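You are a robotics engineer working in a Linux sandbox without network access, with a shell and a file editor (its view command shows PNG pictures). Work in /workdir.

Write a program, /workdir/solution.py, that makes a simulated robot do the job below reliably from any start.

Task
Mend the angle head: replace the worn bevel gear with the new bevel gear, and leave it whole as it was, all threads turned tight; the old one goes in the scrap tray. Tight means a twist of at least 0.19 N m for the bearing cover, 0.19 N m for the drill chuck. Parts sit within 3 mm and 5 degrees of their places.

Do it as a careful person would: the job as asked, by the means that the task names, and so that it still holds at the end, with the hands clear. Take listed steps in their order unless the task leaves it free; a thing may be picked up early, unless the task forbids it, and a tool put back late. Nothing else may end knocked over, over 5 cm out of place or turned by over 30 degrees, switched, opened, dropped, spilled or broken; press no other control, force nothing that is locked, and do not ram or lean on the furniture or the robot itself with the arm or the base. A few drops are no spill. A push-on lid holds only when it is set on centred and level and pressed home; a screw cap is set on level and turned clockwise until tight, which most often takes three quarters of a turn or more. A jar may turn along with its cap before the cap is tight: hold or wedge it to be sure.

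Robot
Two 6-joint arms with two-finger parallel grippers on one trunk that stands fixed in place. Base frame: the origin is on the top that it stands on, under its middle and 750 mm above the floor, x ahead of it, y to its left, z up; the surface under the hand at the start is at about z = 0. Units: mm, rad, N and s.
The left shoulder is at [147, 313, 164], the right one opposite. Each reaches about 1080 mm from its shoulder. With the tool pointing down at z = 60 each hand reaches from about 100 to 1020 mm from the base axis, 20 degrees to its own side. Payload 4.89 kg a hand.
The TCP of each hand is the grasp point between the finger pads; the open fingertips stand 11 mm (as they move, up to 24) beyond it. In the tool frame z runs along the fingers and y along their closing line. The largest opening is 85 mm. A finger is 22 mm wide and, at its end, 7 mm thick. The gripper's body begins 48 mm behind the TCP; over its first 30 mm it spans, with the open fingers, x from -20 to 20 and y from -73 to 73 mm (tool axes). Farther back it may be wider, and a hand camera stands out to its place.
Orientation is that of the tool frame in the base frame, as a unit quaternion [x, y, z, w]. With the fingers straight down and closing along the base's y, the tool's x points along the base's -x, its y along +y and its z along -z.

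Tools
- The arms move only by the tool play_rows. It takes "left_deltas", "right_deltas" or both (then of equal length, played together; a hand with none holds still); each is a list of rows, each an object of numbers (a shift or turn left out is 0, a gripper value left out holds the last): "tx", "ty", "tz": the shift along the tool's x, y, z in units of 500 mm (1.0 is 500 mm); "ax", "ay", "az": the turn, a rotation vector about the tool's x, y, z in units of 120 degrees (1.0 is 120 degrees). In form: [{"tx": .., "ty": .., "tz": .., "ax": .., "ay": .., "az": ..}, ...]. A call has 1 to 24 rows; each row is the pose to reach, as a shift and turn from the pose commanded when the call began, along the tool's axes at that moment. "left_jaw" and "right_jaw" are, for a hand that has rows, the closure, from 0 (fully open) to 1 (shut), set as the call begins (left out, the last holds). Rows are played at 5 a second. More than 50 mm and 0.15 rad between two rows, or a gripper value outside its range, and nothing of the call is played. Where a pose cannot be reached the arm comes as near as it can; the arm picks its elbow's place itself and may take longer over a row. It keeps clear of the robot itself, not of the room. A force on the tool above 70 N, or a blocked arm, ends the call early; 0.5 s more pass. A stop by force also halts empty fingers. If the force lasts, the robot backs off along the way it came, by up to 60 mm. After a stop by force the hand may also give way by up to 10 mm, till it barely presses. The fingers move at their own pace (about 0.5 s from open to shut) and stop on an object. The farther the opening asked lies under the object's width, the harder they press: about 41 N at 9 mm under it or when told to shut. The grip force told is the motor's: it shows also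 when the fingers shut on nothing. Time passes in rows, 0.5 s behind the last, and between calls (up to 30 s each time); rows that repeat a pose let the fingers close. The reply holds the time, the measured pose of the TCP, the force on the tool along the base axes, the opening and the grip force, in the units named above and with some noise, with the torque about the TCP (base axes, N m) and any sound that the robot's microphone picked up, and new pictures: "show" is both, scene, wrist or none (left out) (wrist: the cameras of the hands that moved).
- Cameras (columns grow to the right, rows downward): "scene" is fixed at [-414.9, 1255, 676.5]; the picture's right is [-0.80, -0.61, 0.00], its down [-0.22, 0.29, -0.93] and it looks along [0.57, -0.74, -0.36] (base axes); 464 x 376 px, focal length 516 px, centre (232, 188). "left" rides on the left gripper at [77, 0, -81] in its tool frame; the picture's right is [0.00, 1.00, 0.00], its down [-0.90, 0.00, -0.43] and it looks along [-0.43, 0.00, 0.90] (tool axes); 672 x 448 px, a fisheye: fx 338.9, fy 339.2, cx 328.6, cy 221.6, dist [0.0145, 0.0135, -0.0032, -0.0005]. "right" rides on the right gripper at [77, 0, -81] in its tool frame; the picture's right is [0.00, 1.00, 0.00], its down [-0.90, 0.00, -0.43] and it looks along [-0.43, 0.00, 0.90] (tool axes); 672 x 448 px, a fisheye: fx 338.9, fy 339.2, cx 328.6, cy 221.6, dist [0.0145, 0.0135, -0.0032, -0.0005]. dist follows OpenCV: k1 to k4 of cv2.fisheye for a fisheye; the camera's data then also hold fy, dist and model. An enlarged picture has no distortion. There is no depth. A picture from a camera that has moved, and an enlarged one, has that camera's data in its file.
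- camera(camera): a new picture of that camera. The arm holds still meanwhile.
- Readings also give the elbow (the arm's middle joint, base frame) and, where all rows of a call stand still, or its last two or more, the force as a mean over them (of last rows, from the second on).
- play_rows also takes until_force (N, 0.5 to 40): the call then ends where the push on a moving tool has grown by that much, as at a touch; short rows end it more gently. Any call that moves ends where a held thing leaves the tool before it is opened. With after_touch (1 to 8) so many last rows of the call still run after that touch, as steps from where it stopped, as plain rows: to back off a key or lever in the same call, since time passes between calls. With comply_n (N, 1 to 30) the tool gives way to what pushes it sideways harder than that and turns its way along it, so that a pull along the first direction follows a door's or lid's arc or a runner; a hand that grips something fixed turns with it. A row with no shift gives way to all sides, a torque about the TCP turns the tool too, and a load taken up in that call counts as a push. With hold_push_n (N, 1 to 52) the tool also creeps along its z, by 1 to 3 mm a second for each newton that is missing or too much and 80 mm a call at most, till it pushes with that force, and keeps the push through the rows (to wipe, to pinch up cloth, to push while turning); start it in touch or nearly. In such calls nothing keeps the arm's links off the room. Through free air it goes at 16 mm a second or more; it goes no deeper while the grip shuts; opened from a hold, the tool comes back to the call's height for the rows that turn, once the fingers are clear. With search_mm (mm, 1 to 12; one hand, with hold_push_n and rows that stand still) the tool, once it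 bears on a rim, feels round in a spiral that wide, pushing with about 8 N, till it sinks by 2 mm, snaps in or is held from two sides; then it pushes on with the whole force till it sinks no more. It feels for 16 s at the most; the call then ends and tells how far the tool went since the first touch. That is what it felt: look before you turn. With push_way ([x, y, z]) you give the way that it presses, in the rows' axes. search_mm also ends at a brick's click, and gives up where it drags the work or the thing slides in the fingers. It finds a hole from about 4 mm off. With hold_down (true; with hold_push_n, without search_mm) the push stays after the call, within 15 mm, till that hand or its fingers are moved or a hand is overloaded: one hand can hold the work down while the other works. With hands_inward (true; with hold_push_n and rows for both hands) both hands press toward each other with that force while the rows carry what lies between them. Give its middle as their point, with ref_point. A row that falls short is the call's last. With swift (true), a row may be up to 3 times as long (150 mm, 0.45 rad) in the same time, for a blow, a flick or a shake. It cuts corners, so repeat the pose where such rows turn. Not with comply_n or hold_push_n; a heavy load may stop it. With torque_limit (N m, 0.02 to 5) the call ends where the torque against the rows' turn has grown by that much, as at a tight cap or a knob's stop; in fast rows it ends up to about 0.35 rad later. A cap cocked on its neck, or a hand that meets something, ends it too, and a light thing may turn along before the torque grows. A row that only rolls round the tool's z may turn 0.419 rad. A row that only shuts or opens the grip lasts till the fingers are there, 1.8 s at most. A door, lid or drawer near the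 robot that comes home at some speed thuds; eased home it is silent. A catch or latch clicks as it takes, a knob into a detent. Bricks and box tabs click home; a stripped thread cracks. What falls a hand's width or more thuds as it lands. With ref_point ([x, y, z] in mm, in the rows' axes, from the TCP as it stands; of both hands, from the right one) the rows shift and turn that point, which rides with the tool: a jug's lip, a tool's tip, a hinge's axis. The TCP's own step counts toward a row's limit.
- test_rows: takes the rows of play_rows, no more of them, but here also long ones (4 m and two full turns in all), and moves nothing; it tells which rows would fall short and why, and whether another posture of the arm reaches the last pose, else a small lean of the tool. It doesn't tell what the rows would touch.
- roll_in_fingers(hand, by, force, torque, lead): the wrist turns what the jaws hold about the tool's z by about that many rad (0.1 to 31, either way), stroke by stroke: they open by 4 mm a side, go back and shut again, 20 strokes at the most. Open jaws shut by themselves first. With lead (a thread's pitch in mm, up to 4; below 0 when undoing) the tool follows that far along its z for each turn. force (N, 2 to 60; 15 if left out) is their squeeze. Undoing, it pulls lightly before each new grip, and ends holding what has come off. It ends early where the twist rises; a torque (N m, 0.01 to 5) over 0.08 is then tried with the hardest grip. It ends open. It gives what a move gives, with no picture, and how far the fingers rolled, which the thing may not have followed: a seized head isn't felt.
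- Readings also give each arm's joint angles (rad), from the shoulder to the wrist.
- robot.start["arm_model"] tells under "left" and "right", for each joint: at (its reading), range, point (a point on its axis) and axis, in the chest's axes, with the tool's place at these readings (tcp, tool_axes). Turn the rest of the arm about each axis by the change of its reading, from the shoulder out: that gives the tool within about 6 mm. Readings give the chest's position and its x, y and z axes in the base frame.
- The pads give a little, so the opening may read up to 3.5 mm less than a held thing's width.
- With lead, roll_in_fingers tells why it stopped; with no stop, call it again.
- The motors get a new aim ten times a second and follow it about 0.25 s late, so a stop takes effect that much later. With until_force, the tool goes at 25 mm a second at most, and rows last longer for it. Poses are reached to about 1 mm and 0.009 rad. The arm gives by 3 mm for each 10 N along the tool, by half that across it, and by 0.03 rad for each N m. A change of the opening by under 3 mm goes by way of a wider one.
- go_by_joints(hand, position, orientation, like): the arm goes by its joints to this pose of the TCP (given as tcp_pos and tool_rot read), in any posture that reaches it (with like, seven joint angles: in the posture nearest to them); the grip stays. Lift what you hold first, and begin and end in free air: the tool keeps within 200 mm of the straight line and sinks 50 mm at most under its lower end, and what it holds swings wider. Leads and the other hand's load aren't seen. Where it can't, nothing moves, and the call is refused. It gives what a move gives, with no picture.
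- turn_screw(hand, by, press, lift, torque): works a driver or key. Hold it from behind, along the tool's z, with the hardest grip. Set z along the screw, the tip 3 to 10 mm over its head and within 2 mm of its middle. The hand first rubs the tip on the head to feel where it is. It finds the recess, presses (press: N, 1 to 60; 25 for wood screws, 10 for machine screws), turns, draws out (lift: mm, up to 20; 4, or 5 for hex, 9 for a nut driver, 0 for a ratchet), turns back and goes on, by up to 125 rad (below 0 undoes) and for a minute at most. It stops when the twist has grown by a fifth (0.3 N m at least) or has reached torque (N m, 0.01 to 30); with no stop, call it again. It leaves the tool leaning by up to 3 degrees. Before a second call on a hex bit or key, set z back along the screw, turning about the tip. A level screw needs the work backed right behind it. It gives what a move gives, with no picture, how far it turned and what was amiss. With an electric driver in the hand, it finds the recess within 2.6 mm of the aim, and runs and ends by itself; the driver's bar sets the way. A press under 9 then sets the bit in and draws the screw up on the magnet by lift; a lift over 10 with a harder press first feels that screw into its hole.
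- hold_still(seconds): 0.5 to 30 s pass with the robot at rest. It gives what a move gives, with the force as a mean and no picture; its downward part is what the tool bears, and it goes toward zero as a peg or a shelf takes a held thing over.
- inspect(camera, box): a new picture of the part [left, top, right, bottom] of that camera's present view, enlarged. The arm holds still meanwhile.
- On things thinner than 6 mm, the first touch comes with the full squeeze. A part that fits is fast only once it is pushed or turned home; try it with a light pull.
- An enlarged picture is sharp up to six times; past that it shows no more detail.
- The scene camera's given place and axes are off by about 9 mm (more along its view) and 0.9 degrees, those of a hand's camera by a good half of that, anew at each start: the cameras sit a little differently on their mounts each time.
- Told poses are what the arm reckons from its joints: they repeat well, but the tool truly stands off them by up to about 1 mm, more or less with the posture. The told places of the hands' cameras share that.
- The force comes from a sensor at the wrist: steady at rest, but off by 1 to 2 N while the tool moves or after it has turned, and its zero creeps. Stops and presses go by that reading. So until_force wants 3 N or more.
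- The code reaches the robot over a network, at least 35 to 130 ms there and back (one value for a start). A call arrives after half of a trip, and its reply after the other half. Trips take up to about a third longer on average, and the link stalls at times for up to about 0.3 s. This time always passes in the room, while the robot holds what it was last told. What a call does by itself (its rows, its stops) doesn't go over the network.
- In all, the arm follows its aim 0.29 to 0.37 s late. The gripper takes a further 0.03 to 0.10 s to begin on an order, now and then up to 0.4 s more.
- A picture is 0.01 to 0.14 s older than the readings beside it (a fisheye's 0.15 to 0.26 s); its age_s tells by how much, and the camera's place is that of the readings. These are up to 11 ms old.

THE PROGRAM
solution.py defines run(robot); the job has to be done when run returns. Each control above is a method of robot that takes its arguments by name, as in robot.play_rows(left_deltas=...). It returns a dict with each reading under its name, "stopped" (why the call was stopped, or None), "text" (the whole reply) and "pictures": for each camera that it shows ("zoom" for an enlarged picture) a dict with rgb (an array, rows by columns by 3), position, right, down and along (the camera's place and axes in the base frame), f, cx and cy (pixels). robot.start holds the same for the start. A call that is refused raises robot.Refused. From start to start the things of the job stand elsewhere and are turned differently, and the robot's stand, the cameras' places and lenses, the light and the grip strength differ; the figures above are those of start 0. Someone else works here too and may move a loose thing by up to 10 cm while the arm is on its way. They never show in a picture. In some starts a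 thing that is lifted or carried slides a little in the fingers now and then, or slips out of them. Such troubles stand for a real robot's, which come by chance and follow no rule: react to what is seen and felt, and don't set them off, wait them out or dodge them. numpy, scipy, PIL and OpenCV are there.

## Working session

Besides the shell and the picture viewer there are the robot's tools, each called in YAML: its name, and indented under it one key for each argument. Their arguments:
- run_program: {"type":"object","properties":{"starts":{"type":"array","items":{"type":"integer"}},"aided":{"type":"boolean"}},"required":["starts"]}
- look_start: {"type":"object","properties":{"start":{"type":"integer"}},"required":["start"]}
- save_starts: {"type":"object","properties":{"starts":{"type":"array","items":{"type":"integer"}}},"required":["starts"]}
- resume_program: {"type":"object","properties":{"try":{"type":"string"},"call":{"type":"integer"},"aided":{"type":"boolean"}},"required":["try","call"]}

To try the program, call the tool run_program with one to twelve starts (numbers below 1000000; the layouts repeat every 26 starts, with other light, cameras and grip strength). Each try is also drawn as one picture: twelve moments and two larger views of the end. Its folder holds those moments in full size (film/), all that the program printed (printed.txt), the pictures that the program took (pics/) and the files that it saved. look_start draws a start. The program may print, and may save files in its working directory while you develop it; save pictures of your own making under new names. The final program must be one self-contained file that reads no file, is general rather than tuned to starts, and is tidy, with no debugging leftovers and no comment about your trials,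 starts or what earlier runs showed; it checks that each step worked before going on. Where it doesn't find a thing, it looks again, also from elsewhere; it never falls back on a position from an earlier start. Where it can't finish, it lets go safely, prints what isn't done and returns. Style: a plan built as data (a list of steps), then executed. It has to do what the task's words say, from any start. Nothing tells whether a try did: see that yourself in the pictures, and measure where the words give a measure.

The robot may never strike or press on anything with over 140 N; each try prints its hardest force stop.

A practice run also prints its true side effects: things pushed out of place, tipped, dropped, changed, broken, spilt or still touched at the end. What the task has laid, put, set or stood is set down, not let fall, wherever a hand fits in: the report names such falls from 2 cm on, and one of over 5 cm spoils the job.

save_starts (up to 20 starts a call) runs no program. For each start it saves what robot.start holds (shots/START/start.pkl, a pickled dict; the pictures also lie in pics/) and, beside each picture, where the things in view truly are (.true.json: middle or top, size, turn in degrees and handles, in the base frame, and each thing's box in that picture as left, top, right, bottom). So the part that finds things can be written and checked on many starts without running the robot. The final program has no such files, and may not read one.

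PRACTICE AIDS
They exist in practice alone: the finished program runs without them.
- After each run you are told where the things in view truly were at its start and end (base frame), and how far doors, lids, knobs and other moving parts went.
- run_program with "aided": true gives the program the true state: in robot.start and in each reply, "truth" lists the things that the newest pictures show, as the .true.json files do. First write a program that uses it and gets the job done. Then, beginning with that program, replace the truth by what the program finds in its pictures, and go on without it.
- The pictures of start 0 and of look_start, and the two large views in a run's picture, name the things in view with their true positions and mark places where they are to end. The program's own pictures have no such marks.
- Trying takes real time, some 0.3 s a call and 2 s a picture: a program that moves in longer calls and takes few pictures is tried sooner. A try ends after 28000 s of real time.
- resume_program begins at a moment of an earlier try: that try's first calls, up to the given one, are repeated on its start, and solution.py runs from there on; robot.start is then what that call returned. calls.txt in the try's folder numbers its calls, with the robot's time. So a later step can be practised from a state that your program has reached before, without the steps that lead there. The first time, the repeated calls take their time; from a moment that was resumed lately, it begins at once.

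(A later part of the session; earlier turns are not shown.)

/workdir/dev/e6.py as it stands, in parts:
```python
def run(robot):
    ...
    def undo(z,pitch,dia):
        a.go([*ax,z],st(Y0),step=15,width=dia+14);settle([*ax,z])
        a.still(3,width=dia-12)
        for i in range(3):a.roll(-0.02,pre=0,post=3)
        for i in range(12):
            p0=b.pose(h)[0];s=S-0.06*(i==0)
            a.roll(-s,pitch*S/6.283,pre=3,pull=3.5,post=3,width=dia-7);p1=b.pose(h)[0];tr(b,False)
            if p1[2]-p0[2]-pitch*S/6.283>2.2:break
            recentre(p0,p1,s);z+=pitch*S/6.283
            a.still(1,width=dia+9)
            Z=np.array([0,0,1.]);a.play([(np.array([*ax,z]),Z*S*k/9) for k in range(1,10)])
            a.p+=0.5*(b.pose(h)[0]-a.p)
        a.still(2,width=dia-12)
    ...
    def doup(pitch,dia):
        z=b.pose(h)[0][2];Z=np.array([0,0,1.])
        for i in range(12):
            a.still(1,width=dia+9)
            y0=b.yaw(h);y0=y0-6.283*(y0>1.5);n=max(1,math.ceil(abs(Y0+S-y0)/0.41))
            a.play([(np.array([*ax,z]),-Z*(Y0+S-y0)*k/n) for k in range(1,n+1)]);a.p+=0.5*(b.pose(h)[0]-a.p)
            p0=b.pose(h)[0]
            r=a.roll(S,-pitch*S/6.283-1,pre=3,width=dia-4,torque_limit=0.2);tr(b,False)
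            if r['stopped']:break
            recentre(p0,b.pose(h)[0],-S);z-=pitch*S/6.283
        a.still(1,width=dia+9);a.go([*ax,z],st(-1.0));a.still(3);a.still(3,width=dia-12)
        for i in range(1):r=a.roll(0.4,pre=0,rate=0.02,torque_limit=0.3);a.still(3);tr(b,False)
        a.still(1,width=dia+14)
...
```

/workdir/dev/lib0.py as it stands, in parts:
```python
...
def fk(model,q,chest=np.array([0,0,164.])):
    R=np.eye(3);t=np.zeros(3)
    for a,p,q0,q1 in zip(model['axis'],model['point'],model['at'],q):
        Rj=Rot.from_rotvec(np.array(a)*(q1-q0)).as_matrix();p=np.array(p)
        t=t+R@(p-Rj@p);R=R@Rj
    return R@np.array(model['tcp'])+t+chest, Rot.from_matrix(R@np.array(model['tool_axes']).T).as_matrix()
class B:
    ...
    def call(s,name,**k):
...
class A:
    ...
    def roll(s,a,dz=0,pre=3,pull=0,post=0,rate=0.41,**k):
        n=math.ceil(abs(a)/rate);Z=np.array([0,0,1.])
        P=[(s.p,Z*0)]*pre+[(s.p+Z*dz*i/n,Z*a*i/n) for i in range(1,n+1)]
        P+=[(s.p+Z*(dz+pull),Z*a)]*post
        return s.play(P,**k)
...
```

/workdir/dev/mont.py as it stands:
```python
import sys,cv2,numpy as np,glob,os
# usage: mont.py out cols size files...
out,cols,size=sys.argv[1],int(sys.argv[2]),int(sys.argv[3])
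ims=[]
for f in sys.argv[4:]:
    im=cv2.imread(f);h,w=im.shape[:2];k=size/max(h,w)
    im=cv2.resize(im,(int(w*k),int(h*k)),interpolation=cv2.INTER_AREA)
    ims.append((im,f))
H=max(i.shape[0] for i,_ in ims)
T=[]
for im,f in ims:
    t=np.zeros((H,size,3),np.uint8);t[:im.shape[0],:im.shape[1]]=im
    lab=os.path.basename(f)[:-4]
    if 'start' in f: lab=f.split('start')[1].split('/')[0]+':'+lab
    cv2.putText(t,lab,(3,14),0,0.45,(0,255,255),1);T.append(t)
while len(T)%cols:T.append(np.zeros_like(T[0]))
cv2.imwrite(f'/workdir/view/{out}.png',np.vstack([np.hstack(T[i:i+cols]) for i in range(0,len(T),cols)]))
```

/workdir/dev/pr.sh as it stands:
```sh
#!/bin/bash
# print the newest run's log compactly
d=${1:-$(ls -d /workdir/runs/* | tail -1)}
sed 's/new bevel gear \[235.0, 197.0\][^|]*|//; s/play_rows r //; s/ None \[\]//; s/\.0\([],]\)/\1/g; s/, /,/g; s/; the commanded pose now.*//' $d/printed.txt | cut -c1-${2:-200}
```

run_program:
  starts: [2,5,47,12,20,9]
  aided: true

```text
start 2: the program crashed; ended at 38 s after 28 calls; force stops 0; side effects: none; picture: runs/011_start2/film.png
truly, at the start (base frame, mm): new bevel gear middle [264.0, 291.0, 12.0], turned 176.0 degrees; bearing cover middle [222.0, 460.0, 66.0], turned -90.0 degrees; drill chuck middle [222.0, 460.0, 116.0], turned -90.0 degrees; head scrap top [144.0, 135.0, 4.0], turned -98.0 degrees; leaflet middle [536.0, 453.0, 133.0], turned -84.0 degrees
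truly, at the end (base frame, mm): new bevel gear middle [264.0, 291.0, 12.0], turned 176.0 degrees; bearing cover middle [222.0, 460.0, 66.0], turned -90.0 degrees; drill chuck middle [222.0, 460.0, 117.0], turned 114.0 degrees; head scrap top [144.0, 135.0, 4.0], turned -98.0 degrees; leaflet middle [536.0, 453.0, 133.0], turned -84.0 degrees; scrap tray middle [144.0, 135.0, 14.0], turned -98.0 degrees
 2.2] T [0.36, -0.18, -0.09] w 85.3 0.1 None []
play_rows r t 21.3 [220.8, 459.6, 140.3] yaw -1.57 F [-1.0, -2.9, 2.4] T [0.34, -0.15, -0.08] w 85.3 0.1 None []
play_rows r t 23.4 [221.5, 459.2, 126.6] yaw -2.50 F [-0.6, -1.7, 1.5] T [0.22, -0.1, -0.02] w 51.1 0.0 None []
play_rows r t 24.5 [221.6, 459.8, 125.7] yaw -2.50 F [-0.7, -1.5, 1.8] T [0.18, -0.11, -0.02] w 51.1 0.1 None []
play_rows r t 25.6 [221.6, 459.9, 126.0] yaw -2.50 F [-0.5, -1.5, 1.6] T [0.18, -0.08, -0.02] w 51.1 0.0 None []
play_rows r t 26.6 [222.5, 460.6, 126.2] yaw -2.50 F [-0.9, -1.3, 0.6] T [0.14, -0.14, -0.03] w 51.1 0.0 None []
play_rows r t 28.0 [222.6, 460.3, 126.3] yaw -2.50 F [0.2, -2.3, 1.4] T [0.17, -0.15, -0.03] w 36.4 41.4 None []
play_rows r t 29.5 [222.6, 460.3, 126.3] yaw -2.49 F [-0.8, -2.0, 1.2] T [0.24, -0.11, -0.39] w 36.4 41.5 None []
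play_rows r t 30.9 [222.6, 460.3, 126.3] yaw -2.47 F [-0.8, -1.7, 1.0] T [0.18, -0.09, -0.39] w 36.4 41.7 None []
play_rows r t 32.4 [222.6, 460.3, 126.3] yaw -2.45 F [-0.9, -1.9, 1.1] T [0.22, -0.11, -0.38] w 36.4 41.8 None []
play_rows r t 36.0 [222.2, 459.9, 127.0] yaw 1.05 F [-1.4, -8.4, -2.7] T [0.38, -0.22, -0.15] w 36.4 26.4 None []
      new bevel gear [264.0, 291.0] y176 t0 z[0.0, 23.0] s41.0 | bearing cover [222.0, 460.0] y-90 t0 z[45.0, 86.0] s56.0 | drill chuck [222.0, 460.0] y114 t0 z[89.0, 144.0] s37.0
   axis [222.36 460.14] [222.26 460.09]
play_rows r t 38.1 [222.3, 459.9, 127.0] yaw 1.06 F [-1.9, -3.6, 2.9] T [0.42, -0.27, -0.11] w 46.1 0.2 None []
Traceback (most recent call last):
  File "solution.py", line 184, in run
    undo(126,1.0,37);away('drill chuck',37,spots[2])
    ~~~~^^^^^^^^^^^^
  File "solution.py", line 146, in undo
    Z=np.array([0,0,1.]);a.play([(np.array([*ax,z]),Z*S*k/9) for k in range(1,10)])
                         ~~~~~~^^^^^^^^^^^^^^^^^^^^^^^^^^^^^^^^^^^^^^^^^^^^^^^^^^^^
  File "solution.py", line 78, in play
    r=s.b.call('play_rows',**{s.h+'_deltas':rows},**k)
  File "solution.py", line 17, in call
    r=getattr(s.r,name)(**k)
Refused: row 1 steps farther than a row can; nothing moved

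start 5: the program crashed; ended at 40 s after 28 calls; force stops 0; side effects: none; picture: runs/011_start5/film.png
truly, at the start (base frame, mm): new bevel gear middle [261.0, 153.0, 12.0], turned 180.0 degrees; bearing cover middle [222.0, 360.0, 66.0], turned -90.0 degrees; drill chuck middle [222.0, 360.0, 116.0], turned -90.0 degrees; head scrap top [120.0, 137.0, 4.0], turned -85.0 degrees; leaflet middle [490.0, 418.0, 133.0], turned -83.0 degrees
truly, at the end (base frame, mm): new bevel gear middle [261.0, 153.0, 12.0], turned 180.0 degrees; bearing cover middle [222.0, 360.0, 66.0], turned -90.0 degrees; drill chuck middle [222.0, 360.0, 117.0], turned 113.0 degrees; head scrap top [120.0, 137.0, 4.0], turned -85.0 degrees; leaflet middle [490.0, 418.0, 133.0], turned -83.0 degrees; scrap tray middle [120.0, 137.0, 14.0], turned -85.0 degrees
-1.57 F [0.1, -3.5, 0.1] T [0.57, 0.08, -0.01] w 85.2 0.1 None []
play_rows r t 23.0 [221.7, 359.9, 140.4] yaw -1.57 F [-0.2, -4.0, 0.1] T [0.64, 0.01, -0.02] w 85.2 0.1 None []
play_rows r t 25.3 [221.6, 360.2, 125.9] yaw -2.50 F [-0.4, -1.6, -0.1] T [0.27, -0.01, 0.0] w 51.2 0.1 None []
play_rows r t 26.4 [221.6, 360.3, 126.0] yaw -2.50 F [0.0, -1.6, 0.7] T [0.28, 0.05, 0.0] w 51.2 0.0 None []
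play_rows r t 27.6 [221.6, 360.3, 126.0] yaw -2.50 F [0.1, -1.7, 0.5] T [0.29, 0.06, 0.01] w 51.2 0.1 None []
play_rows r t 28.7 [222.5, 359.9, 125.8] yaw -2.50 F [0.1, -1.6, 0.1] T [0.27, 0.04, 0.0] w 51.2 0.0 None []
play_rows r t 30.3 [222.2, 360.2, 126.1] yaw -2.50 F [-0.9, -0.2, 0.9] T [0.36, 0.07, 0.0] w 36.4 38.2 None []
play_rows r t 31.8 [222.2, 360.2, 126.1] yaw -2.49 F [-0.3, -1.5, 0.3] T [0.3, 0.04, -0.35] w 36.4 37.6 None []
play_rows r t 33.4 [222.2, 360.2, 126.1] yaw -2.47 F [-0.5, -1.7, 0.5] T [0.27, -0.02, -0.34] w 36.4 38.0 None []
play_rows r t 35.0 [222.2, 360.2, 126.1] yaw -2.45 F [-0.3, -2.0, 0.3] T [0.36, 0.02, -0.35] w 36.4 37.8 None []
play_rows r t 38.7 [222.1, 359.8, 127.0] yaw 1.05 F [-0.2, -4.2, -7.7] T [0.76, -0.02, -0.01] w 36.4 38.0 None []
      new bevel gear [261.0, 153.0] y180 t0 z[0.0, 23.0] s41.0 | bearing cover [222.0, 360.0] y-90 t0 z[45.0, 86.0] s56.0 | drill chuck [222.0, 360.0] y113 t0 z[89.0, 144.0] s37.0
   axis [222.11 360.01] [222.08 360.01]
play_rows r t 40.3 [222.1, 359.8, 127.0] yaw 1.05 F [-0.3, -4.4, 0.6] T [0.74, 0.05, -0.01] w 45.6 0.0 None []
Traceback (most recent call last):
  File "solution.py", line 184, in run
    undo(126,1.0,37);away('drill chuck',37,spots[2])
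    ~~~~^^^^^^^^^^^^
  File "solution.py", line 146, in undo
    Z=np.array([0,0,1.]);a.play([(np.array([*ax,z]),Z*S*k/9) for k in range(1,10)])
                         ~~~~~~^^^^^^^^^^^^^^^^^^^^^^^^^^^^^^^^^^^^^^^^^^^^^^^^^^^^
  File "solution.py", line 78, in play
    r=s.b.call('play_rows',**{s.h+'_deltas':rows},**k)
  File "solution.py", line 17, in call
    r=getattr(s.r,name)(**k)
Refused: row 1 steps farther than a row can; nothing moved

start 47: the program crashed; ended at 37 s after 25 calls; force stops 0; side effects: none; picture: runs/011_start47/film.png
truly, at the start (base frame, mm): new bevel gear middle [213.0, 152.0, 12.0], turned 26.0 degrees; bearing cover middle [222.0, 410.0, 66.0], turned -90.0 degrees; drill chuck middle [222.0, 410.0, 116.0], turned -90.0 degrees; head scrap top [112.0, 171.0, 4.0], turned 87.0 degrees; leaflet middle [512.0, 412.0, 133.0], turned -109.0 degrees
truly, at the end (base frame, mm): new bevel gear middle [213.0, 152.0, 12.0], turned 26.0 degrees; bearing cover middle [222.0, 410.0, 66.0], turned -90.0 degrees; drill chuck middle [222.0, 410.0, 117.0], turned 114.0 degrees; head scrap top [112.0, 171.0, 4.0], turned 87.0 degrees; leaflet middle [512.0, 412.0, 133.0], turned -109.0 degrees; scrap tray middle [112.0, 171.0, 14.0], turned 87.0 degrees
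0.2] T [-0.04, -0.31, -0.08] w 85.2 0.1 None []
play_rows r t 17.8 [231.6, 340.4, 185.0] yaw -0.50 F [-6.7, 1.1, 0.4] T [-0.23, -0.83, -0.06] w 85.2 0.0 None []
play_rows r t 20.4 [221.5, 339.6, 130.0] yaw -1.60 F [-5.1, 0.4, 1.5] T [-0.2, -0.54, -0.41] w 85.2 0.0 None []
play_rows r t 22.1 [221.4, 339.8, 140.0] yaw -1.57 F [-4.6, 0.8, -0.6] T [-0.16, -0.58, -0.04] w 85.2 0.0 None []
play_rows r t 23.8 [221.6, 410.5, 140.3] yaw -1.57 F [-5.0, 0.5, -0.5] T [-0.13, -0.64, -0.02] w 85.2 0.0 None []
play_rows r t 25.9 [221.8, 410.2, 125.6] yaw -2.50 F [-2.0, 0.3, 0.3] T [-0.07, -0.26, 0.01] w 51.2 0.0 None []
play_rows r t 27.4 [222.0, 410.0, 125.9] yaw -2.50 F [-1.2, -0.9, 1.1] T [-0.14, -0.32, 0.0] w 36.4 39.8 None []
play_rows r t 28.8 [222.0, 410.0, 125.9] yaw -2.49 F [-2.2, 0.4, 0.3] T [-0.08, -0.29, -0.34] w 36.4 40.1 None []
play_rows r t 30.3 [222.0, 410.0, 125.9] yaw -2.47 F [-2.0, 0.8, -0.5] T [-0.13, -0.23, -0.34] w 36.4 39.9 None []
play_rows r t 31.8 [222.0, 410.0, 125.9] yaw -2.45 F [-2.6, 1.1, 0.0] T [-0.19, -0.3, -0.33] w 36.4 39.3 None []
play_rows r t 35.5 [222.5, 410.4, 126.8] yaw 1.05 F [-3.1, 3.9, -5.2] T [-0.15, -0.81, -0.05] w 36.4 39.6 None []
      new bevel gear [213.0, 152.0] y26 t0 z[0.0, 23.0] s41.0 | bearing cover [222.0, 410.0] y-90 t0 z[45.0, 86.0] s56.0 | drill chuck [222.0, 410.0] y114 t0 z[89.0, 144.0] s37.0
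   axis [222.29 410.16] [222.2  410.11]
play_rows r t 37.0 [222.5, 410.4, 126.7] yaw 1.06 F [-6.2, 0.8, 0.0] T [-0.18, -0.79, -0.02] w 45.6 0.0 None []
Traceback (most recent call last):
  File "solution.py", line 184, in run
    undo(126,1.0,37);away('drill chuck',37,spots[2])
    ~~~~^^^^^^^^^^^^
  File "solution.py", line 146, in undo
    Z=np.array([0,0,1.]);a.play([(np.array([*ax,z]),Z*S*k/9) for k in range(1,10)])
                         ~~~~~~^^^^^^^^^^^^^^^^^^^^^^^^^^^^^^^^^^^^^^^^^^^^^^^^^^^^
  File "solution.py", line 78, in play
    r=s.b.call('play_rows',**{s.h+'_deltas':rows},**k)
  File "solution.py", line 17, in call
    r=getattr(s.r,name)(**k)
Refused: row 1 steps farther than a row can; nothing moved

start 12: the program crashed; ended at 37 s after 25 calls; force stops 0; side effects: none; picture: runs/011_start12/film.png
truly, at the start (base frame, mm): new bevel gear middle [261.0, 250.0, 12.0], turned 3.0 degrees; bearing cover middle [222.0, 460.0, 66.0], turned -90.0 degrees; drill chuck middle [222.0, 460.0, 116.0], turned -90.0 degrees; head scrap top [100.0, 202.0, 4.0], turned 21.0 degrees; leaflet middle [480.0, 494.0, 133.0], turned -80.0 degrees
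truly, at the end (base frame, mm): new bevel gear middle [261.0, 250.0, 12.0], turned 3.0 degrees; bearing cover middle [222.0, 460.0, 66.0], turned -90.0 degrees; drill chuck middle [222.0, 460.0, 117.0], turned 114.0 degrees; head scrap top [100.0, 202.0, 4.0], turned 21.0 degrees; leaflet middle [480.0, 494.0, 133.0], turned -80.0 degrees; scrap tray middle [100.0, 202.0, 14.0], turned 21.0 degrees
5.2] yaw -2.30 F [0.5, -2.2, 0.6] T [0.32, 0.04, 0.08] w 85.2 0.1 None []
play_rows r t 16.3 [231.7, 390.2, 185.2] yaw -0.50 F [0.6, -3.7, 2.4] T [0.56, 0.02, -0.06] w 85.2 0.0 None []
play_rows r t 18.9 [222.0, 389.4, 130.4] yaw -1.60 F [-0.5, -4.1, 1.7] T [0.37, -0.1, -0.02] w 85.2 0.0 None []
play_rows r t 20.9 [221.8, 389.6, 140.3] yaw -1.57 F [0.8, -2.7, 2.1] T [0.43, 0.09, -0.01] w 85.2 0.1 None []
play_rows r t 22.7 [222.0, 459.2, 140.5] yaw -1.57 F [0.9, -3.1, 1.8] T [0.49, 0.09, 0.0] w 85.2 0.1 None []
play_rows r t 24.9 [222.0, 460.0, 126.4] yaw -2.50 F [-0.2, -1.7, 0.4] T [0.29, -0.04, 0.0] w 51.2 0.1 None []
play_rows r t 26.5 [222.0, 459.9, 126.4] yaw -2.50 F [1.1, -1.6, 1.5] T [0.27, 0.04, 0.0] w 36.4 34.9 None []
play_rows r t 28.1 [222.1, 459.9, 126.4] yaw -2.49 F [0.2, -1.4, 0.4] T [0.28, 0.01, -0.34] w 36.4 35.0 None []
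play_rows r t 29.6 [222.1, 459.8, 126.4] yaw -2.47 F [0.8, -1.2, 0.7] T [0.22, 0.1, -0.34] w 36.4 35.1 None []
play_rows r t 31.2 [222.1, 459.8, 126.5] yaw -2.45 F [-0.4, -1.1, 1.1] T [0.18, -0.06, -0.34] w 36.4 35.2 None []
play_rows r t 35.0 [222.6, 460.5, 127.0] yaw 1.05 F [4.3, 0.7, -2.8] T [0.48, 0.08, -0.04] w 36.4 21.3 None []
      new bevel gear [261.0, 250.0] y3 t0 z[0.0, 23.0] s41.0 | bearing cover [222.0, 460.0] y-90 t0 z[45.0, 86.0] s56.0 | drill chuck [222.0, 460.0] y113 t0 z[89.0, 144.0] s37.0
   axis [222.41 460.11] [222.29 460.07]
play_rows r t 36.5 [222.6, 460.5, 127.0] yaw 1.05 F [0.4, -3.6, 1.3] T [0.55, 0.0, -0.01] w 46.0 0.1 None []
Traceback (most recent call last):
  File "solution.py", line 184, in run
    undo(126,1.0,37);away('drill chuck',37,spots[2])
    ~~~~^^^^^^^^^^^^
  File "solution.py", line 146, in undo
    Z=np.array([0,0,1.]);a.play([(np.array([*ax,z]),Z*S*k/9) for k in range(1,10)])
                         ~~~~~~^^^^^^^^^^^^^^^^^^^^^^^^^^^^^^^^^^^^^^^^^^^^^^^^^^^^
  File "solution.py", line 78, in play
    r=s.b.call('play_rows',**{s.h+'_deltas':rows},**k)
  File "solution.py", line 17, in call
    r=getattr(s.r,name)(**k)
Refused: row 1 steps farther than a row can; nothing moved

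start 20: the program crashed; ended at 36 s after 26 calls; force stops 0; side effects: none; picture: runs/011_start20/film.png
truly, at the start (base frame, mm): new bevel gear middle [213.0, 41.0, 12.0], turned 115.0 degrees; bearing cover middle [222.0, 360.0, 66.0], turned -90.0 degrees; drill chuck middle [222.0, 360.0, 116.0], turned -90.0 degrees; head scrap top [204.0, 192.0, 4.0], turned 89.0 degrees; leaflet middle [503.0, 385.0, 133.0], turned -101.0 degrees
truly, at the end (base frame, mm): new bevel gear middle [213.0, 41.0, 12.0], turned 115.0 degrees; bearing cover middle [222.0, 360.0, 66.0], turned -90.0 degrees; drill chuck middle [222.0, 360.0, 117.0], turned 113.0 degrees; head scrap top [204.0, 192.0, 4.0], turned 89.0 degrees; scrap tray middle [204.0, 192.0, 14.0], turned 89.0 degrees; leaflet middle [503.0, 385.0, 133.0], turned -101.0 degrees
] yaw -0.50 F [0.5, -3.4, 0.6] T [0.61, 0.13, -0.04] w 85.1 0.0 None []
play_rows r t 18.2 [222.1, 290.1, 130.2] yaw -1.60 F [-1.3, -2.3, 0.1] T [0.38, -0.11, -0.1] w 85.1 0.0 None []
play_rows r t 20.1 [222.2, 290.0, 140.1] yaw -1.57 F [0.3, -2.4, -0.8] T [0.43, 0.08, -0.01] w 85.1 0.0 None []
play_rows r t 21.8 [221.6, 360.3, 140.1] yaw -1.57 F [0.3, -2.4, 0.2] T [0.45, 0.08, 0.01] w 85.1 0.0 None []
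play_rows r t 24.0 [221.9, 360.4, 125.8] yaw -2.50 F [0.0, -1.1, 0.3] T [0.19, 0.02, 0.02] w 51.3 0.1 None []
play_rows r t 25.1 [221.9, 360.3, 125.8] yaw -2.50 F [0.2, -1.0, 0.6] T [0.18, 0.05, 0.02] w 51.3 0.0 None []
play_rows r t 26.6 [222.1, 360.1, 126.0] yaw -2.50 F [0.5, -0.8, 0.7] T [0.11, 0.04, -0.02] w 36.3 37.0 None []
play_rows r t 28.1 [222.1, 360.1, 126.0] yaw -2.49 F [0.2, -0.9, 0.5] T [0.17, 0.07, -0.33] w 36.3 36.8 None []
play_rows r t 29.6 [222.1, 360.1, 126.0] yaw -2.47 F [0.4, -0.5, 0.2] T [0.11, 0.1, -0.34] w 36.3 36.9 None []
play_rows r t 31.1 [222.1, 360.1, 126.0] yaw -2.45 F [0.6, -0.8, 0.2] T [0.15, 0.13, -0.34] w 36.3 37.1 None []
play_rows r t 34.8 [221.8, 359.8, 126.7] yaw 1.05 F [1.0, -2.8, -10.8] T [0.62, 0.12, 0.02] w 36.3 36.7 None []
      new bevel gear [213.0, 41.0] y115 t0 z[0.0, 23.0] s41.0 | bearing cover [222.0, 360.0] y-90 t0 z[45.0, 86.0] s56.0 | drill chuck [222.0, 360.0] y113 t0 z[89.0, 144.0] s37.0
   axis [221.92 359.98] [221.95 359.98]
play_rows r t 36.4 [221.8, 359.8, 126.7] yaw 1.05 F [0.5, -3.1, 0.6] T [0.56, 0.14, 0.02] w 45.5 0.0 None []
Traceback (most recent call last):
  File "solution.py", line 184, in run
    undo(126,1.0,37);away('drill chuck',37,spots[2])
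    ~~~~^^^^^^^^^^^^
  File "solution.py", line 146, in undo
    Z=np.array([0,0,1.]);a.play([(np.array([*ax,z]),Z*S*k/9) for k in range(1,10)])
                         ~~~~~~^^^^^^^^^^^^^^^^^^^^^^^^^^^^^^^^^^^^^^^^^^^^^^^^^^^^
  File "solution.py", line 78, in play
    r=s.b.call('play_rows',**{s.h+'_deltas':rows},**k)
  File "solution.py", line 17, in call
    r=getattr(s.r,name)(**k)
Refused: row 1 steps farther than a row can; nothing moved

start 9: the program crashed; ended at 39 s after 28 calls; force stops 1, the hardest at 70 N; side effects: none; picture: runs/011_start9/film.png
truly, at the start (base frame, mm): new bevel gear middle [259.0, 362.0, 12.0], turned 55.0 degrees; bearing cover middle [222.0, 460.0, 66.0], turned -90.0 degrees; drill chuck middle [222.0, 460.0, 116.0], turned -90.0 degrees; head scrap top [278.0, 240.0, 4.0], turned -11.0 degrees; leaflet middle [514.0, 499.0, 133.0], turned -80.0 degrees
truly, at the end (base frame, mm): new bevel gear middle [259.0, 362.0, 12.0], turned 55.0 degrees; bearing cover middle [222.0, 460.0, 66.0], turned -90.0 degrees; drill chuck middle [222.0, 460.0, 117.0], turned 113.0 degrees; head scrap top [278.0, 240.0, 4.0], turned -11.0 degrees; scrap tray middle [278.0, 240.0, 14.0], turned -11.0 degrees; leaflet middle [514.0, 499.0, 133.0], turned -80.0 degrees
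2, -0.6, -0.5] T [0.12, -0.02, 0.01] w 51.2 0.1 None ['stops so far: 1, the hardest at 70 N']
play_rows r t 26.5 [222.1, 460.6, 126.7] yaw -2.50 F [0.2, -0.4, -1.3] T [0.11, -0.03, 0.0] w 51.2 0.0 None ['stops so far: 1, the hardest at 70 N']
play_rows r t 27.7 [222.1, 460.5, 126.6] yaw -2.50 F [0.4, -0.8, -1.0] T [0.15, 0.01, 0.0] w 51.2 0.1 None ['stops so far: 1, the hardest at 70 N']
play_rows r t 29.2 [222.1, 459.9, 126.2] yaw -2.50 F [0.6, 0.3, -0.6] T [0.1, 0.01, 0.01] w 36.3 34.7 None ['stops so far: 1, the hardest at 70 N']
play_rows r t 30.8 [222.1, 459.9, 126.2] yaw -2.49 F [0.1, -0.5, -0.9] T [0.15, -0.02, -0.35] w 36.3 34.8 None ['stops so far: 1, the hardest at 70 N']
play_rows r t 32.4 [222.1, 459.9, 126.2] yaw -2.47 F [0.3, -0.5, -0.5] T [0.13, 0.02, -0.35] w 36.3 34.7 None ['stops so far: 1, the hardest at 70 N']
play_rows r t 34.0 [222.1, 459.9, 126.2] yaw -2.45 F [-0.1, -0.6, -0.3] T [0.14, -0.02, -0.36] w 36.3 35.1 None ['stops so far: 1, the hardest at 70 N']
play_rows r t 37.8 [222.0, 459.9, 126.7] yaw 1.05 F [0.9, -3.8, -10.3] T [0.41, 0.03, -0.01] w 36.3 21.7 None ['stops so far: 1, the hardest at 70 N']
      new bevel gear [259.0, 362.0] y55 t0 z[0.0, 23.0] s41.0 | bearing cover [222.0, 460.0] y-90 t0 z[45.0, 86.0] s56.0 | drill chuck [222.0, 460.0] y113 t0 z[89.0, 144.0] s37.0
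   axis [222.05 459.91] [222.03 459.94]
play_rows r t 39.3 [222.1, 460.0, 126.7] yaw 1.05 F [0.6, -1.4, -2.3] T [0.31, -0.05, 0.0] w 46.0 0.1 None ['stops so far: 1, the hardest at 70 N']
Traceback (most recent call last):
  File "solution.py", line 184, in run
    undo(126,1.0,37);away('drill chuck',37,spots[2])
    ~~~~^^^^^^^^^^^^
  File "solution.py", line 146, in undo
    Z=np.array([0,0,1.]);a.play([(np.array([*ax,z]),Z*S*k/9) for k in range(1,10)])
                         ~~~~~~^^^^^^^^^^^^^^^^^^^^^^^^^^^^^^^^^^^^^^^^^^^^^^^^^^^^
  File "solution.py", line 78, in play
    r=s.b.call('play_rows',**{s.h+'_deltas':rows},**k)
  File "solution.py", line 17, in call
    r=getattr(s.r,name)(**k)
Refused: row 1 steps farther than a row can; nothing moved
```

```bash
cd /workdir; head -12 runs/011_start9/printed.txt | cut -c1-420; ls runs/011_start9
```

```text
go_by_joints l t 3.3 [-88.1, 76.9, 380.7] yaw 2.01 F [-0.4, 0.9, 1.4] T [-0.19, 0.05, 0.08] w 85.3 0.1 stopped (left hand): the force on the tool passed its limit at 70 N (the readings are from after the stop); the commanded pose is now the measured one ['stops so far: 1, the hardest at 70 N']
play_rows r t 5.0 [310.3, 70.3, 390.5] yaw 3.14 F [0.2, -0.6, -1.0] T [0.08, 0.1, -0.03] w 85.3 0.0 None ['stops so far: 1, the hardest at 70 N']
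play_rows r t 7.0 [309.9, 259.6, 358.9] yaw 3.14 F [0.4, -0.1, -0.5] T [0.02, 0.06, -0.01] w 85.3 0.0 None ['stops so far: 1, the hardest at 70 N']
play_rows r t 10.1 [239.9, 350.0, 259.8] yaw -1.70 F [0.9, -1.1, -1.3] T [0.28, 0.04, 0.04] w 85.3 0.1 None ['stops so far: 1, the hardest at 70 N']
play_rows r t 12.0 [242.6, 389.9, 185.1] yaw -2.30 F [0.1, -0.9, -0.6] T [0.19, -0.07, 0.03] w 85.3 0.0 None ['stops so far: 1, the hardest at 70 N']
play_rows r t 15.5 [231.9, 390.0, 184.2] yaw -0.50 F [1.8, -0.9, -2.4] T [0.28, 0.16, 0.02] w 85.3 0.1 None ['stops so far: 1, the hardest at 70 N']
play_rows r t 18.2 [223.0, 389.7, 130.3] yaw -1.60 F [0.3, -0.1, -0.9] T [0.18, -0.06, 0.04] w 85.3 0.1 None ['stops so far: 1, the hardest at 70 N']
play_rows r t 20.1 [222.5, 389.6, 138.8] yaw -1.57 F [0.8, -1.8, -1.8] T [0.34, 0.01, 0.0] w 85.3 0.0 None ['stops so far: 1, the hardest at 70 N']
play_rows r t 21.8 [222.1, 459.7, 139.7] yaw -1.57 F [1.0, -1.6, -1.0] T [0.33, 0.04, 0.0] w 85.3 0.0 None ['stops so far: 1, the hardest at 70 N']
play_rows r t 24.1 [222.3, 459.6, 125.1] yaw -2.50 F [-0.1, -0.2, -0.4] T [0.07, -0.06, 0.01] w 51.2 0.1 None ['stops so far: 1, the hardest at 70 N']
play_rows r t 25.2 [222.4, 459.7, 125.3] yaw -2.50 F [0.2, -0.6, -0.5] T [0.12, -0.02, 0.01] w 51.2 0.1 None ['stops so far: 1, the hardest at 70 N']
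play_rows r t 26.5 [222.1, 460.6, 126.7] yaw -2.50 F [0.2, -0.4, -1.3] T [0.11, -0.03, 0.0] w 51.2 0.0 None ['stops so far: 1, the hardest at 70 N']
01_over.pkl
02_over.pkl
03_over.pkl
04_head.pkl
05_head.pkl
06_head.pkl
07_head.pkl
08_head.pkl
calls.txt
film
film.png
pics
printed.txt
solution.py
```

```bash
cd /workdir; python3 dev/mont.py a 4 464 shots/21/pics/000_scene.png shots/22/pics/000_scene.png shots/15/pics/000_scene.png shots/1/pics/000_scene.png; python3 dev/mont.py b 3 600 $(ls runs/011_start12/pics/*right.png | tail -3) $(ls runs/011_start5/pics/*right.png | tail -3)
```

```text
(no output)
```

View /workdir/view/a.png

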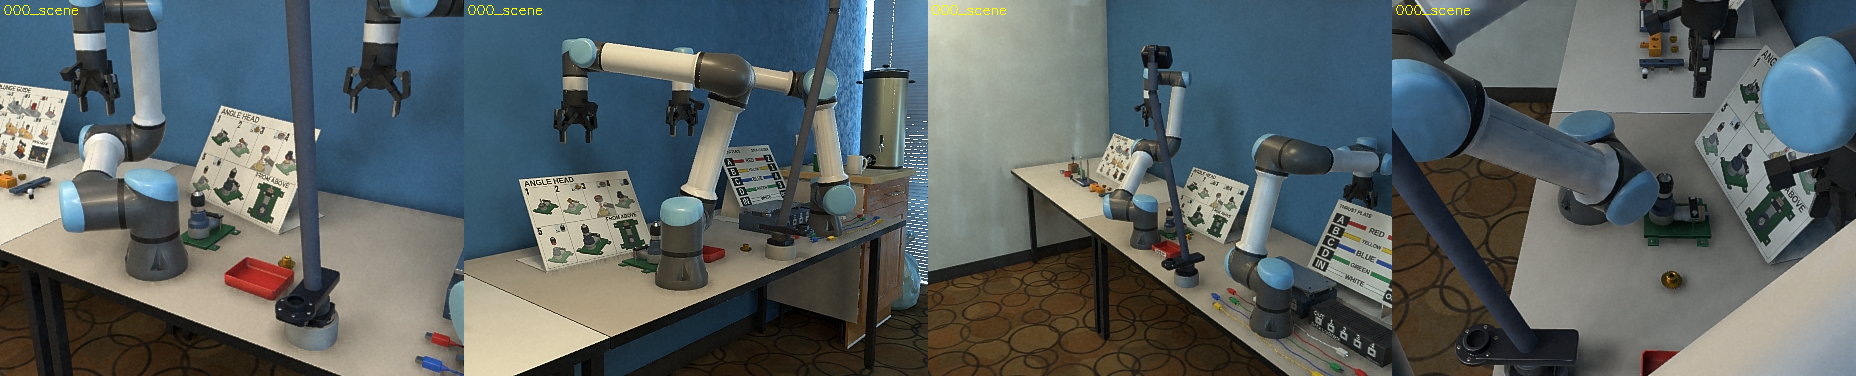

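View /workdir/view/b.png

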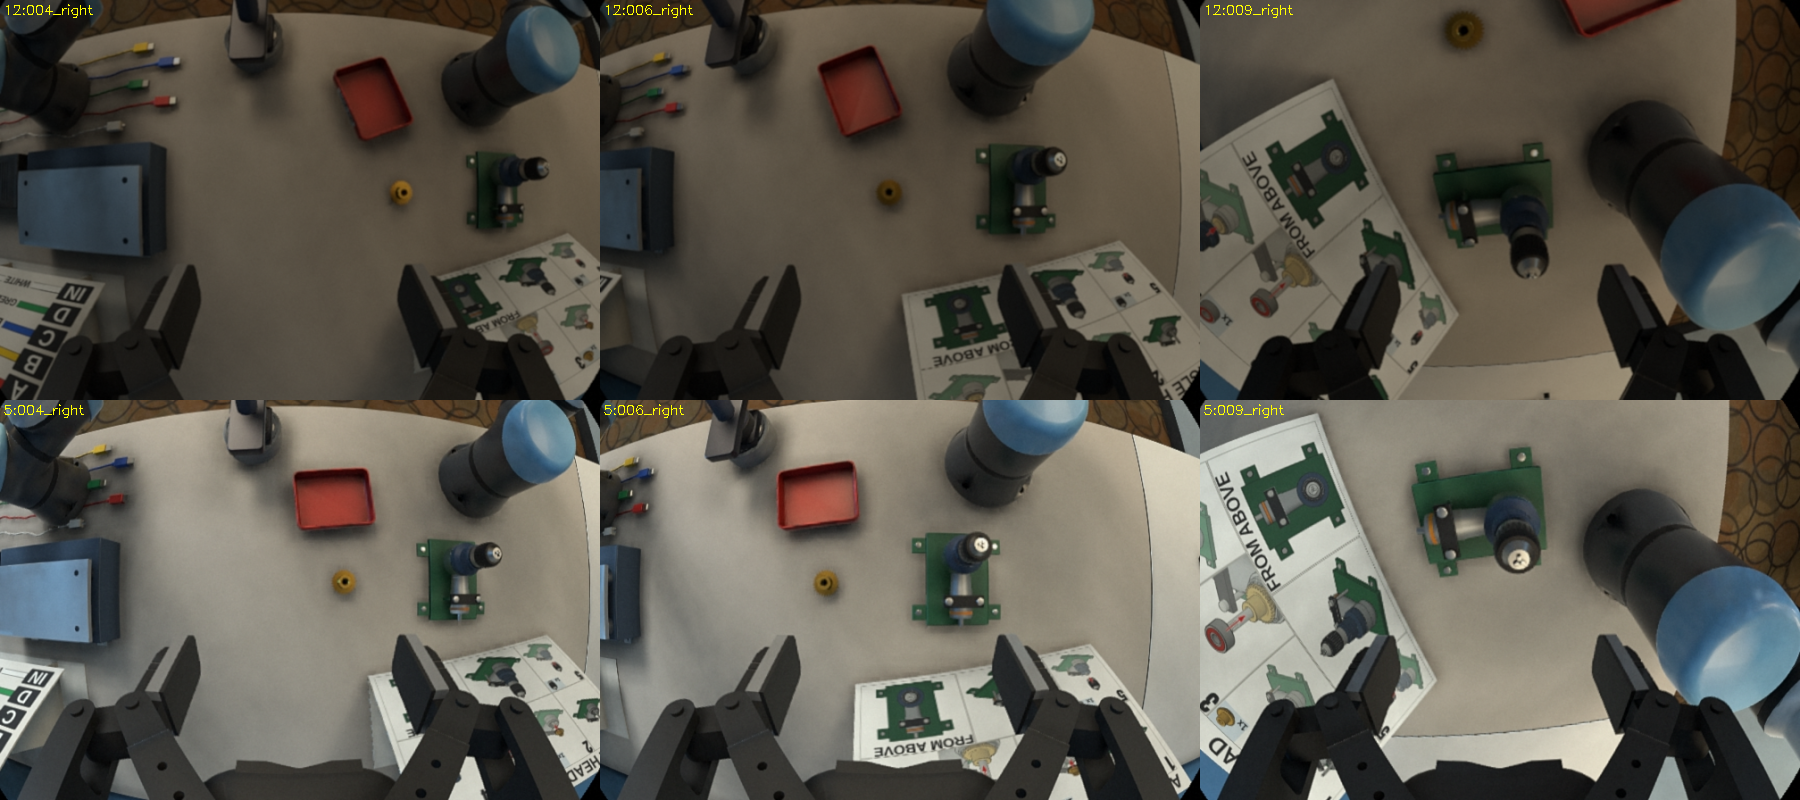

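```bash
cd /workdir; cat >> dev/lib0.py <<'E'
_log=open('log.txt','a') if __name__!='lib0' else None
import builtins
def print(*a): builtins.print(*a,file=_log,flush=True)
def park(b):
    j=b.last['left_joint angles'][0]
    for q1 in np.linspace(j,2.2,1+math.ceil(abs(2.2-j)/1.3)):
        q=[float(q1),-0.55,0,1.65,1.1,1.571,0]
        p,R=fk(b.r.start['arm_model']['left'],q)
        b.call('go_by_joints',hand='left',position=p.tolist(),orientation=Rot.from_matrix(R).as_quat().tolist(),like=q);print(b.last['left_joint angles'])
E
python3 - <<'E'
s=open('/workdir/dev/e6.py').read()
s=s.replace("Z*S*k/9) for k in range(1,10)","Z*S*k/9) for k in range(0,10)").replace("-Z*(Y0+S-y0)*k/n) for k in range(1,n+1)","-Z*(Y0+S-y0)*k/n) for k in range(0,n+1)")
s=s.replace("for i in range(3):a.roll(-0.02,pre=0,post=3)","for i in range(2):a.roll(-0.03,pre=0,post=3)")
open('/workdir/dev/e6.py','w').write(s)
E
sed -i 's/printed.txt/log.txt/' dev/pr.sh; cat dev/lib0.py dev/e6.py > solution.py
```

```text
(no output)
```

run_program:
  starts: [2,5,21,12,20,9]
  aided: true

```text
start 2: the program crashed; ended at 289 s after 174 calls; force stops 3, the hardest at 101 N; side effects: none; picture: runs/012_start2/film.png
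truly, at the start (base frame, mm): new bevel gear middle [264.0, 291.0, 12.0], turned 176.0 degrees; bearing cover middle [222.0, 460.0, 66.0], turned -90.0 degrees; drill chuck middle [222.0, 460.0, 116.0], turned -90.0 degrees; head scrap top [144.0, 135.0, 4.0], turned -98.0 degrees; leaflet middle [536.0, 453.0, 133.0], turned -84.0 degrees
truly, at the end (base frame, mm): new bevel gear middle [319.0, 744.0, 12.0], turned 177.0 degrees; ball bearing middle [225.0, 611.0, 6.0], turned -81.0 degrees; bearing cover middle [129.0, 260.0, 21.0], turned -101.0 degrees; drill chuck middle [290.0, 220.0, 28.0], turned -53.0 degrees; worn bevel gear middle [222.0, 460.0, 58.0], turned -90.0 degrees; leaflet middle [536.0, 453.0, 133.0], turned -84.0 degrees; scrap tray middle [144.0, 135.0, 14.0], turned -98.0 degrees
Traceback (most recent call last):
  File "solution.py", line 204, in run
    fetch('bearing cover',42.5,41,Y0+S);puton(92.5);doup(1.5,41);a.go([*ax,140],step=20)
    ~~~~~^^^^^^^^^^^^^^^^^^^^^^^^^^^^^^
  File "solution.py", line 169, in fetch
    a.go([*p,140],st(-1.57),width=85);a.go([*p,100]);shot('table_'+name[-4:],[*p,15],45);p=np.array(b.truth(name)['centre'][:2])
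                                                     ~~~~^^^^^^^^^^^^^^^^^^^^^^^^^^^^^^^
  File "solution.py", line 117, in shot
    keep(tag,b.call('inspect',camera=h,box=box),'zoom')
             ~~~~~~^^^^^^^^^^^^^^^^^^^^^^^^^^^^
  File "solution.py", line 17, in call
    r=getattr(s.r,name)(**k)
Refused: -7 is not a number from 0 to 448

start 5: the program ran to its end; ended at 447 s after 249 calls; force stops 0; side effects: none; picture: runs/012_start5/film.png
truly, at the start (base frame, mm): new bevel gear middle [261.0, 153.0, 12.0], turned 180.0 degrees; bearing cover middle [222.0, 360.0, 66.0], turned -90.0 degrees; drill chuck middle [222.0, 360.0, 116.0], turned -90.0 degrees; head scrap top [120.0, 137.0, 4.0], turned -85.0 degrees; leaflet middle [490.0, 418.0, 133.0], turned -83.0 degrees
truly, at the end (base frame, mm): new bevel gear middle [222.0, 360.0, 58.0], turned 180.0 degrees; bearing cover middle [222.0, 360.0, 66.0], turned 57.0 degrees; drill chuck middle [222.0, 360.0, 116.0], turned 101.0 degrees; worn bevel gear middle [121.0, 137.0, 16.0], turned -90.0 degrees; head scrap top [120.0, 137.0, 4.0], turned -85.0 degrees; scrap tray middle [120.0, 137.0, 14.0], turned -85.0 degrees; leaflet middle [490.0, 418.0, 133.0], turned -83.0 degrees

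start 21: the program ran to its end; ended at 445 s after 248 calls; force stops 0; side effects: none; picture: runs/012_start21/film.png
truly, at the start (base frame, mm): new bevel gear middle [213.0, 152.0, 12.0], turned 26.0 degrees; bearing cover middle [222.0, 410.0, 66.0], turned -90.0 degrees; drill chuck middle [222.0, 410.0, 116.0], turned -90.0 degrees; head scrap top [112.0, 171.0, 4.0], turned 87.0 degrees
truly, at the end (base frame, mm): new bevel gear middle [222.0, 410.0, 58.0], turned 26.0 degrees; bearing cover middle [222.0, 410.0, 66.0], turned 55.0 degrees; drill chuck middle [222.0, 410.0, 116.0], turned 101.0 degrees; worn bevel gear middle [113.0, 171.0, 16.0], turned -90.0 degrees; head scrap top [112.0, 171.0, 4.0], turned 87.0 degrees; scrap tray middle [112.0, 171.0, 14.0], turned 87.0 degrees; leaflet middle [511.0, 412.0, 133.0], turned -109.0 degrees

start 12: the program ran to its end; ended at 202 s after 101 calls; force stops 0; side effects: none; picture: runs/012_start12/film.png
truly, at the start (base frame, mm): new bevel gear middle [261.0, 250.0, 12.0], turned 3.0 degrees; bearing cover middle [222.0, 460.0, 66.0], turned -90.0 degrees; drill chuck middle [222.0, 460.0, 116.0], turned -90.0 degrees; head scrap top [100.0, 202.0, 4.0], turned 21.0 degrees; leaflet middle [480.0, 494.0, 133.0], turned -80.0 degrees
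truly, at the end (base frame, mm): new bevel gear middle [261.0, 250.0, 12.0], turned 3.0 degrees; ball bearing middle [222.0, 460.0, 75.0], turned -90.0 degrees; bearing cover middle [229.0, 179.0, 21.0], turned -100.0 degrees; drill chuck middle [290.0, 120.0, 28.0], turned -52.0 degrees; worn bevel gear middle [222.0, 460.0, 58.0], turned -90.0 degrees; head scrap top [100.0, 202.0, 4.0], turned 21.0 degrees; scrap tray middle [100.0, 202.0, 14.0], turned 21.0 degrees; leaflet middle [480.0, 494.0, 133.0], turned -80.0 degrees

start 20: the program crashed; ended at 95 s after 47 calls; force stops 0; side effects: head chuck is still touched; picture: runs/012_start20/film.png
truly, at the start (base frame, mm): new bevel gear middle [213.0, 41.0, 12.0], turned 115.0 degrees; bearing cover middle [222.0, 360.0, 66.0], turned -90.0 degrees; drill chuck middle [222.0, 360.0, 116.0], turned -90.0 degrees; head scrap top [204.0, 192.0, 4.0], turned 89.0 degrees; leaflet middle [503.0, 385.0, 133.0], turned -101.0 degrees
truly, at the end (base frame, mm): new bevel gear middle [213.0, 41.0, 12.0], turned 115.0 degrees; bearing cover middle [222.0, 360.0, 66.0], turned -90.0 degrees; drill chuck middle [222.0, 360.0, 124.0], turned 96.0 degrees; head scrap top [204.0, 192.0, 4.0], turned 89.0 degrees; scrap tray middle [204.0, 192.0, 14.0], turned 89.0 degrees; leaflet middle [503.0, 385.0, 133.0], turned -101.0 degrees
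Traceback (most recent call last):
  File "solution.py", line 193, in run
    undo(126,1.0,37);away('drill chuck',37,spots[2])
                                           ~~~~~^^^
IndexError: list index out of range

start 9: the program ran to its end; ended at 273 s after 156 calls; force stops 0; side effects: none; picture: runs/012_start9/film.png
truly, at the start (base frame, mm): new bevel gear middle [259.0, 362.0, 12.0], turned 55.0 degrees; bearing cover middle [222.0, 460.0, 66.0], turned -90.0 degrees; drill chuck middle [222.0, 460.0, 116.0], turned -90.0 degrees; head scrap top [278.0, 240.0, 4.0], turned -11.0 degrees; leaflet middle [514.0, 499.0, 133.0], turned -80.0 degrees
truly, at the end (base frame, mm): new bevel gear middle [222.0, 460.0, 58.0], turned 55.0 degrees; ball bearing middle [160.0, 290.0, 6.0], turned -90.0 degrees; bearing cover middle [149.0, 210.0, 21.0], turned -100.0 degrees; drill chuck middle [200.0, 139.0, 28.0], turned -53.0 degrees; worn bevel gear middle [278.0, 240.0, 16.0], turned -90.0 degrees; head scrap top [278.0, 240.0, 4.0], turned -11.0 degrees; scrap tray middle [278.0, 240.0, 14.0], turned -11.0 degrees; leaflet middle [514.0, 499.0, 133.0], turned -80.0 degrees
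```

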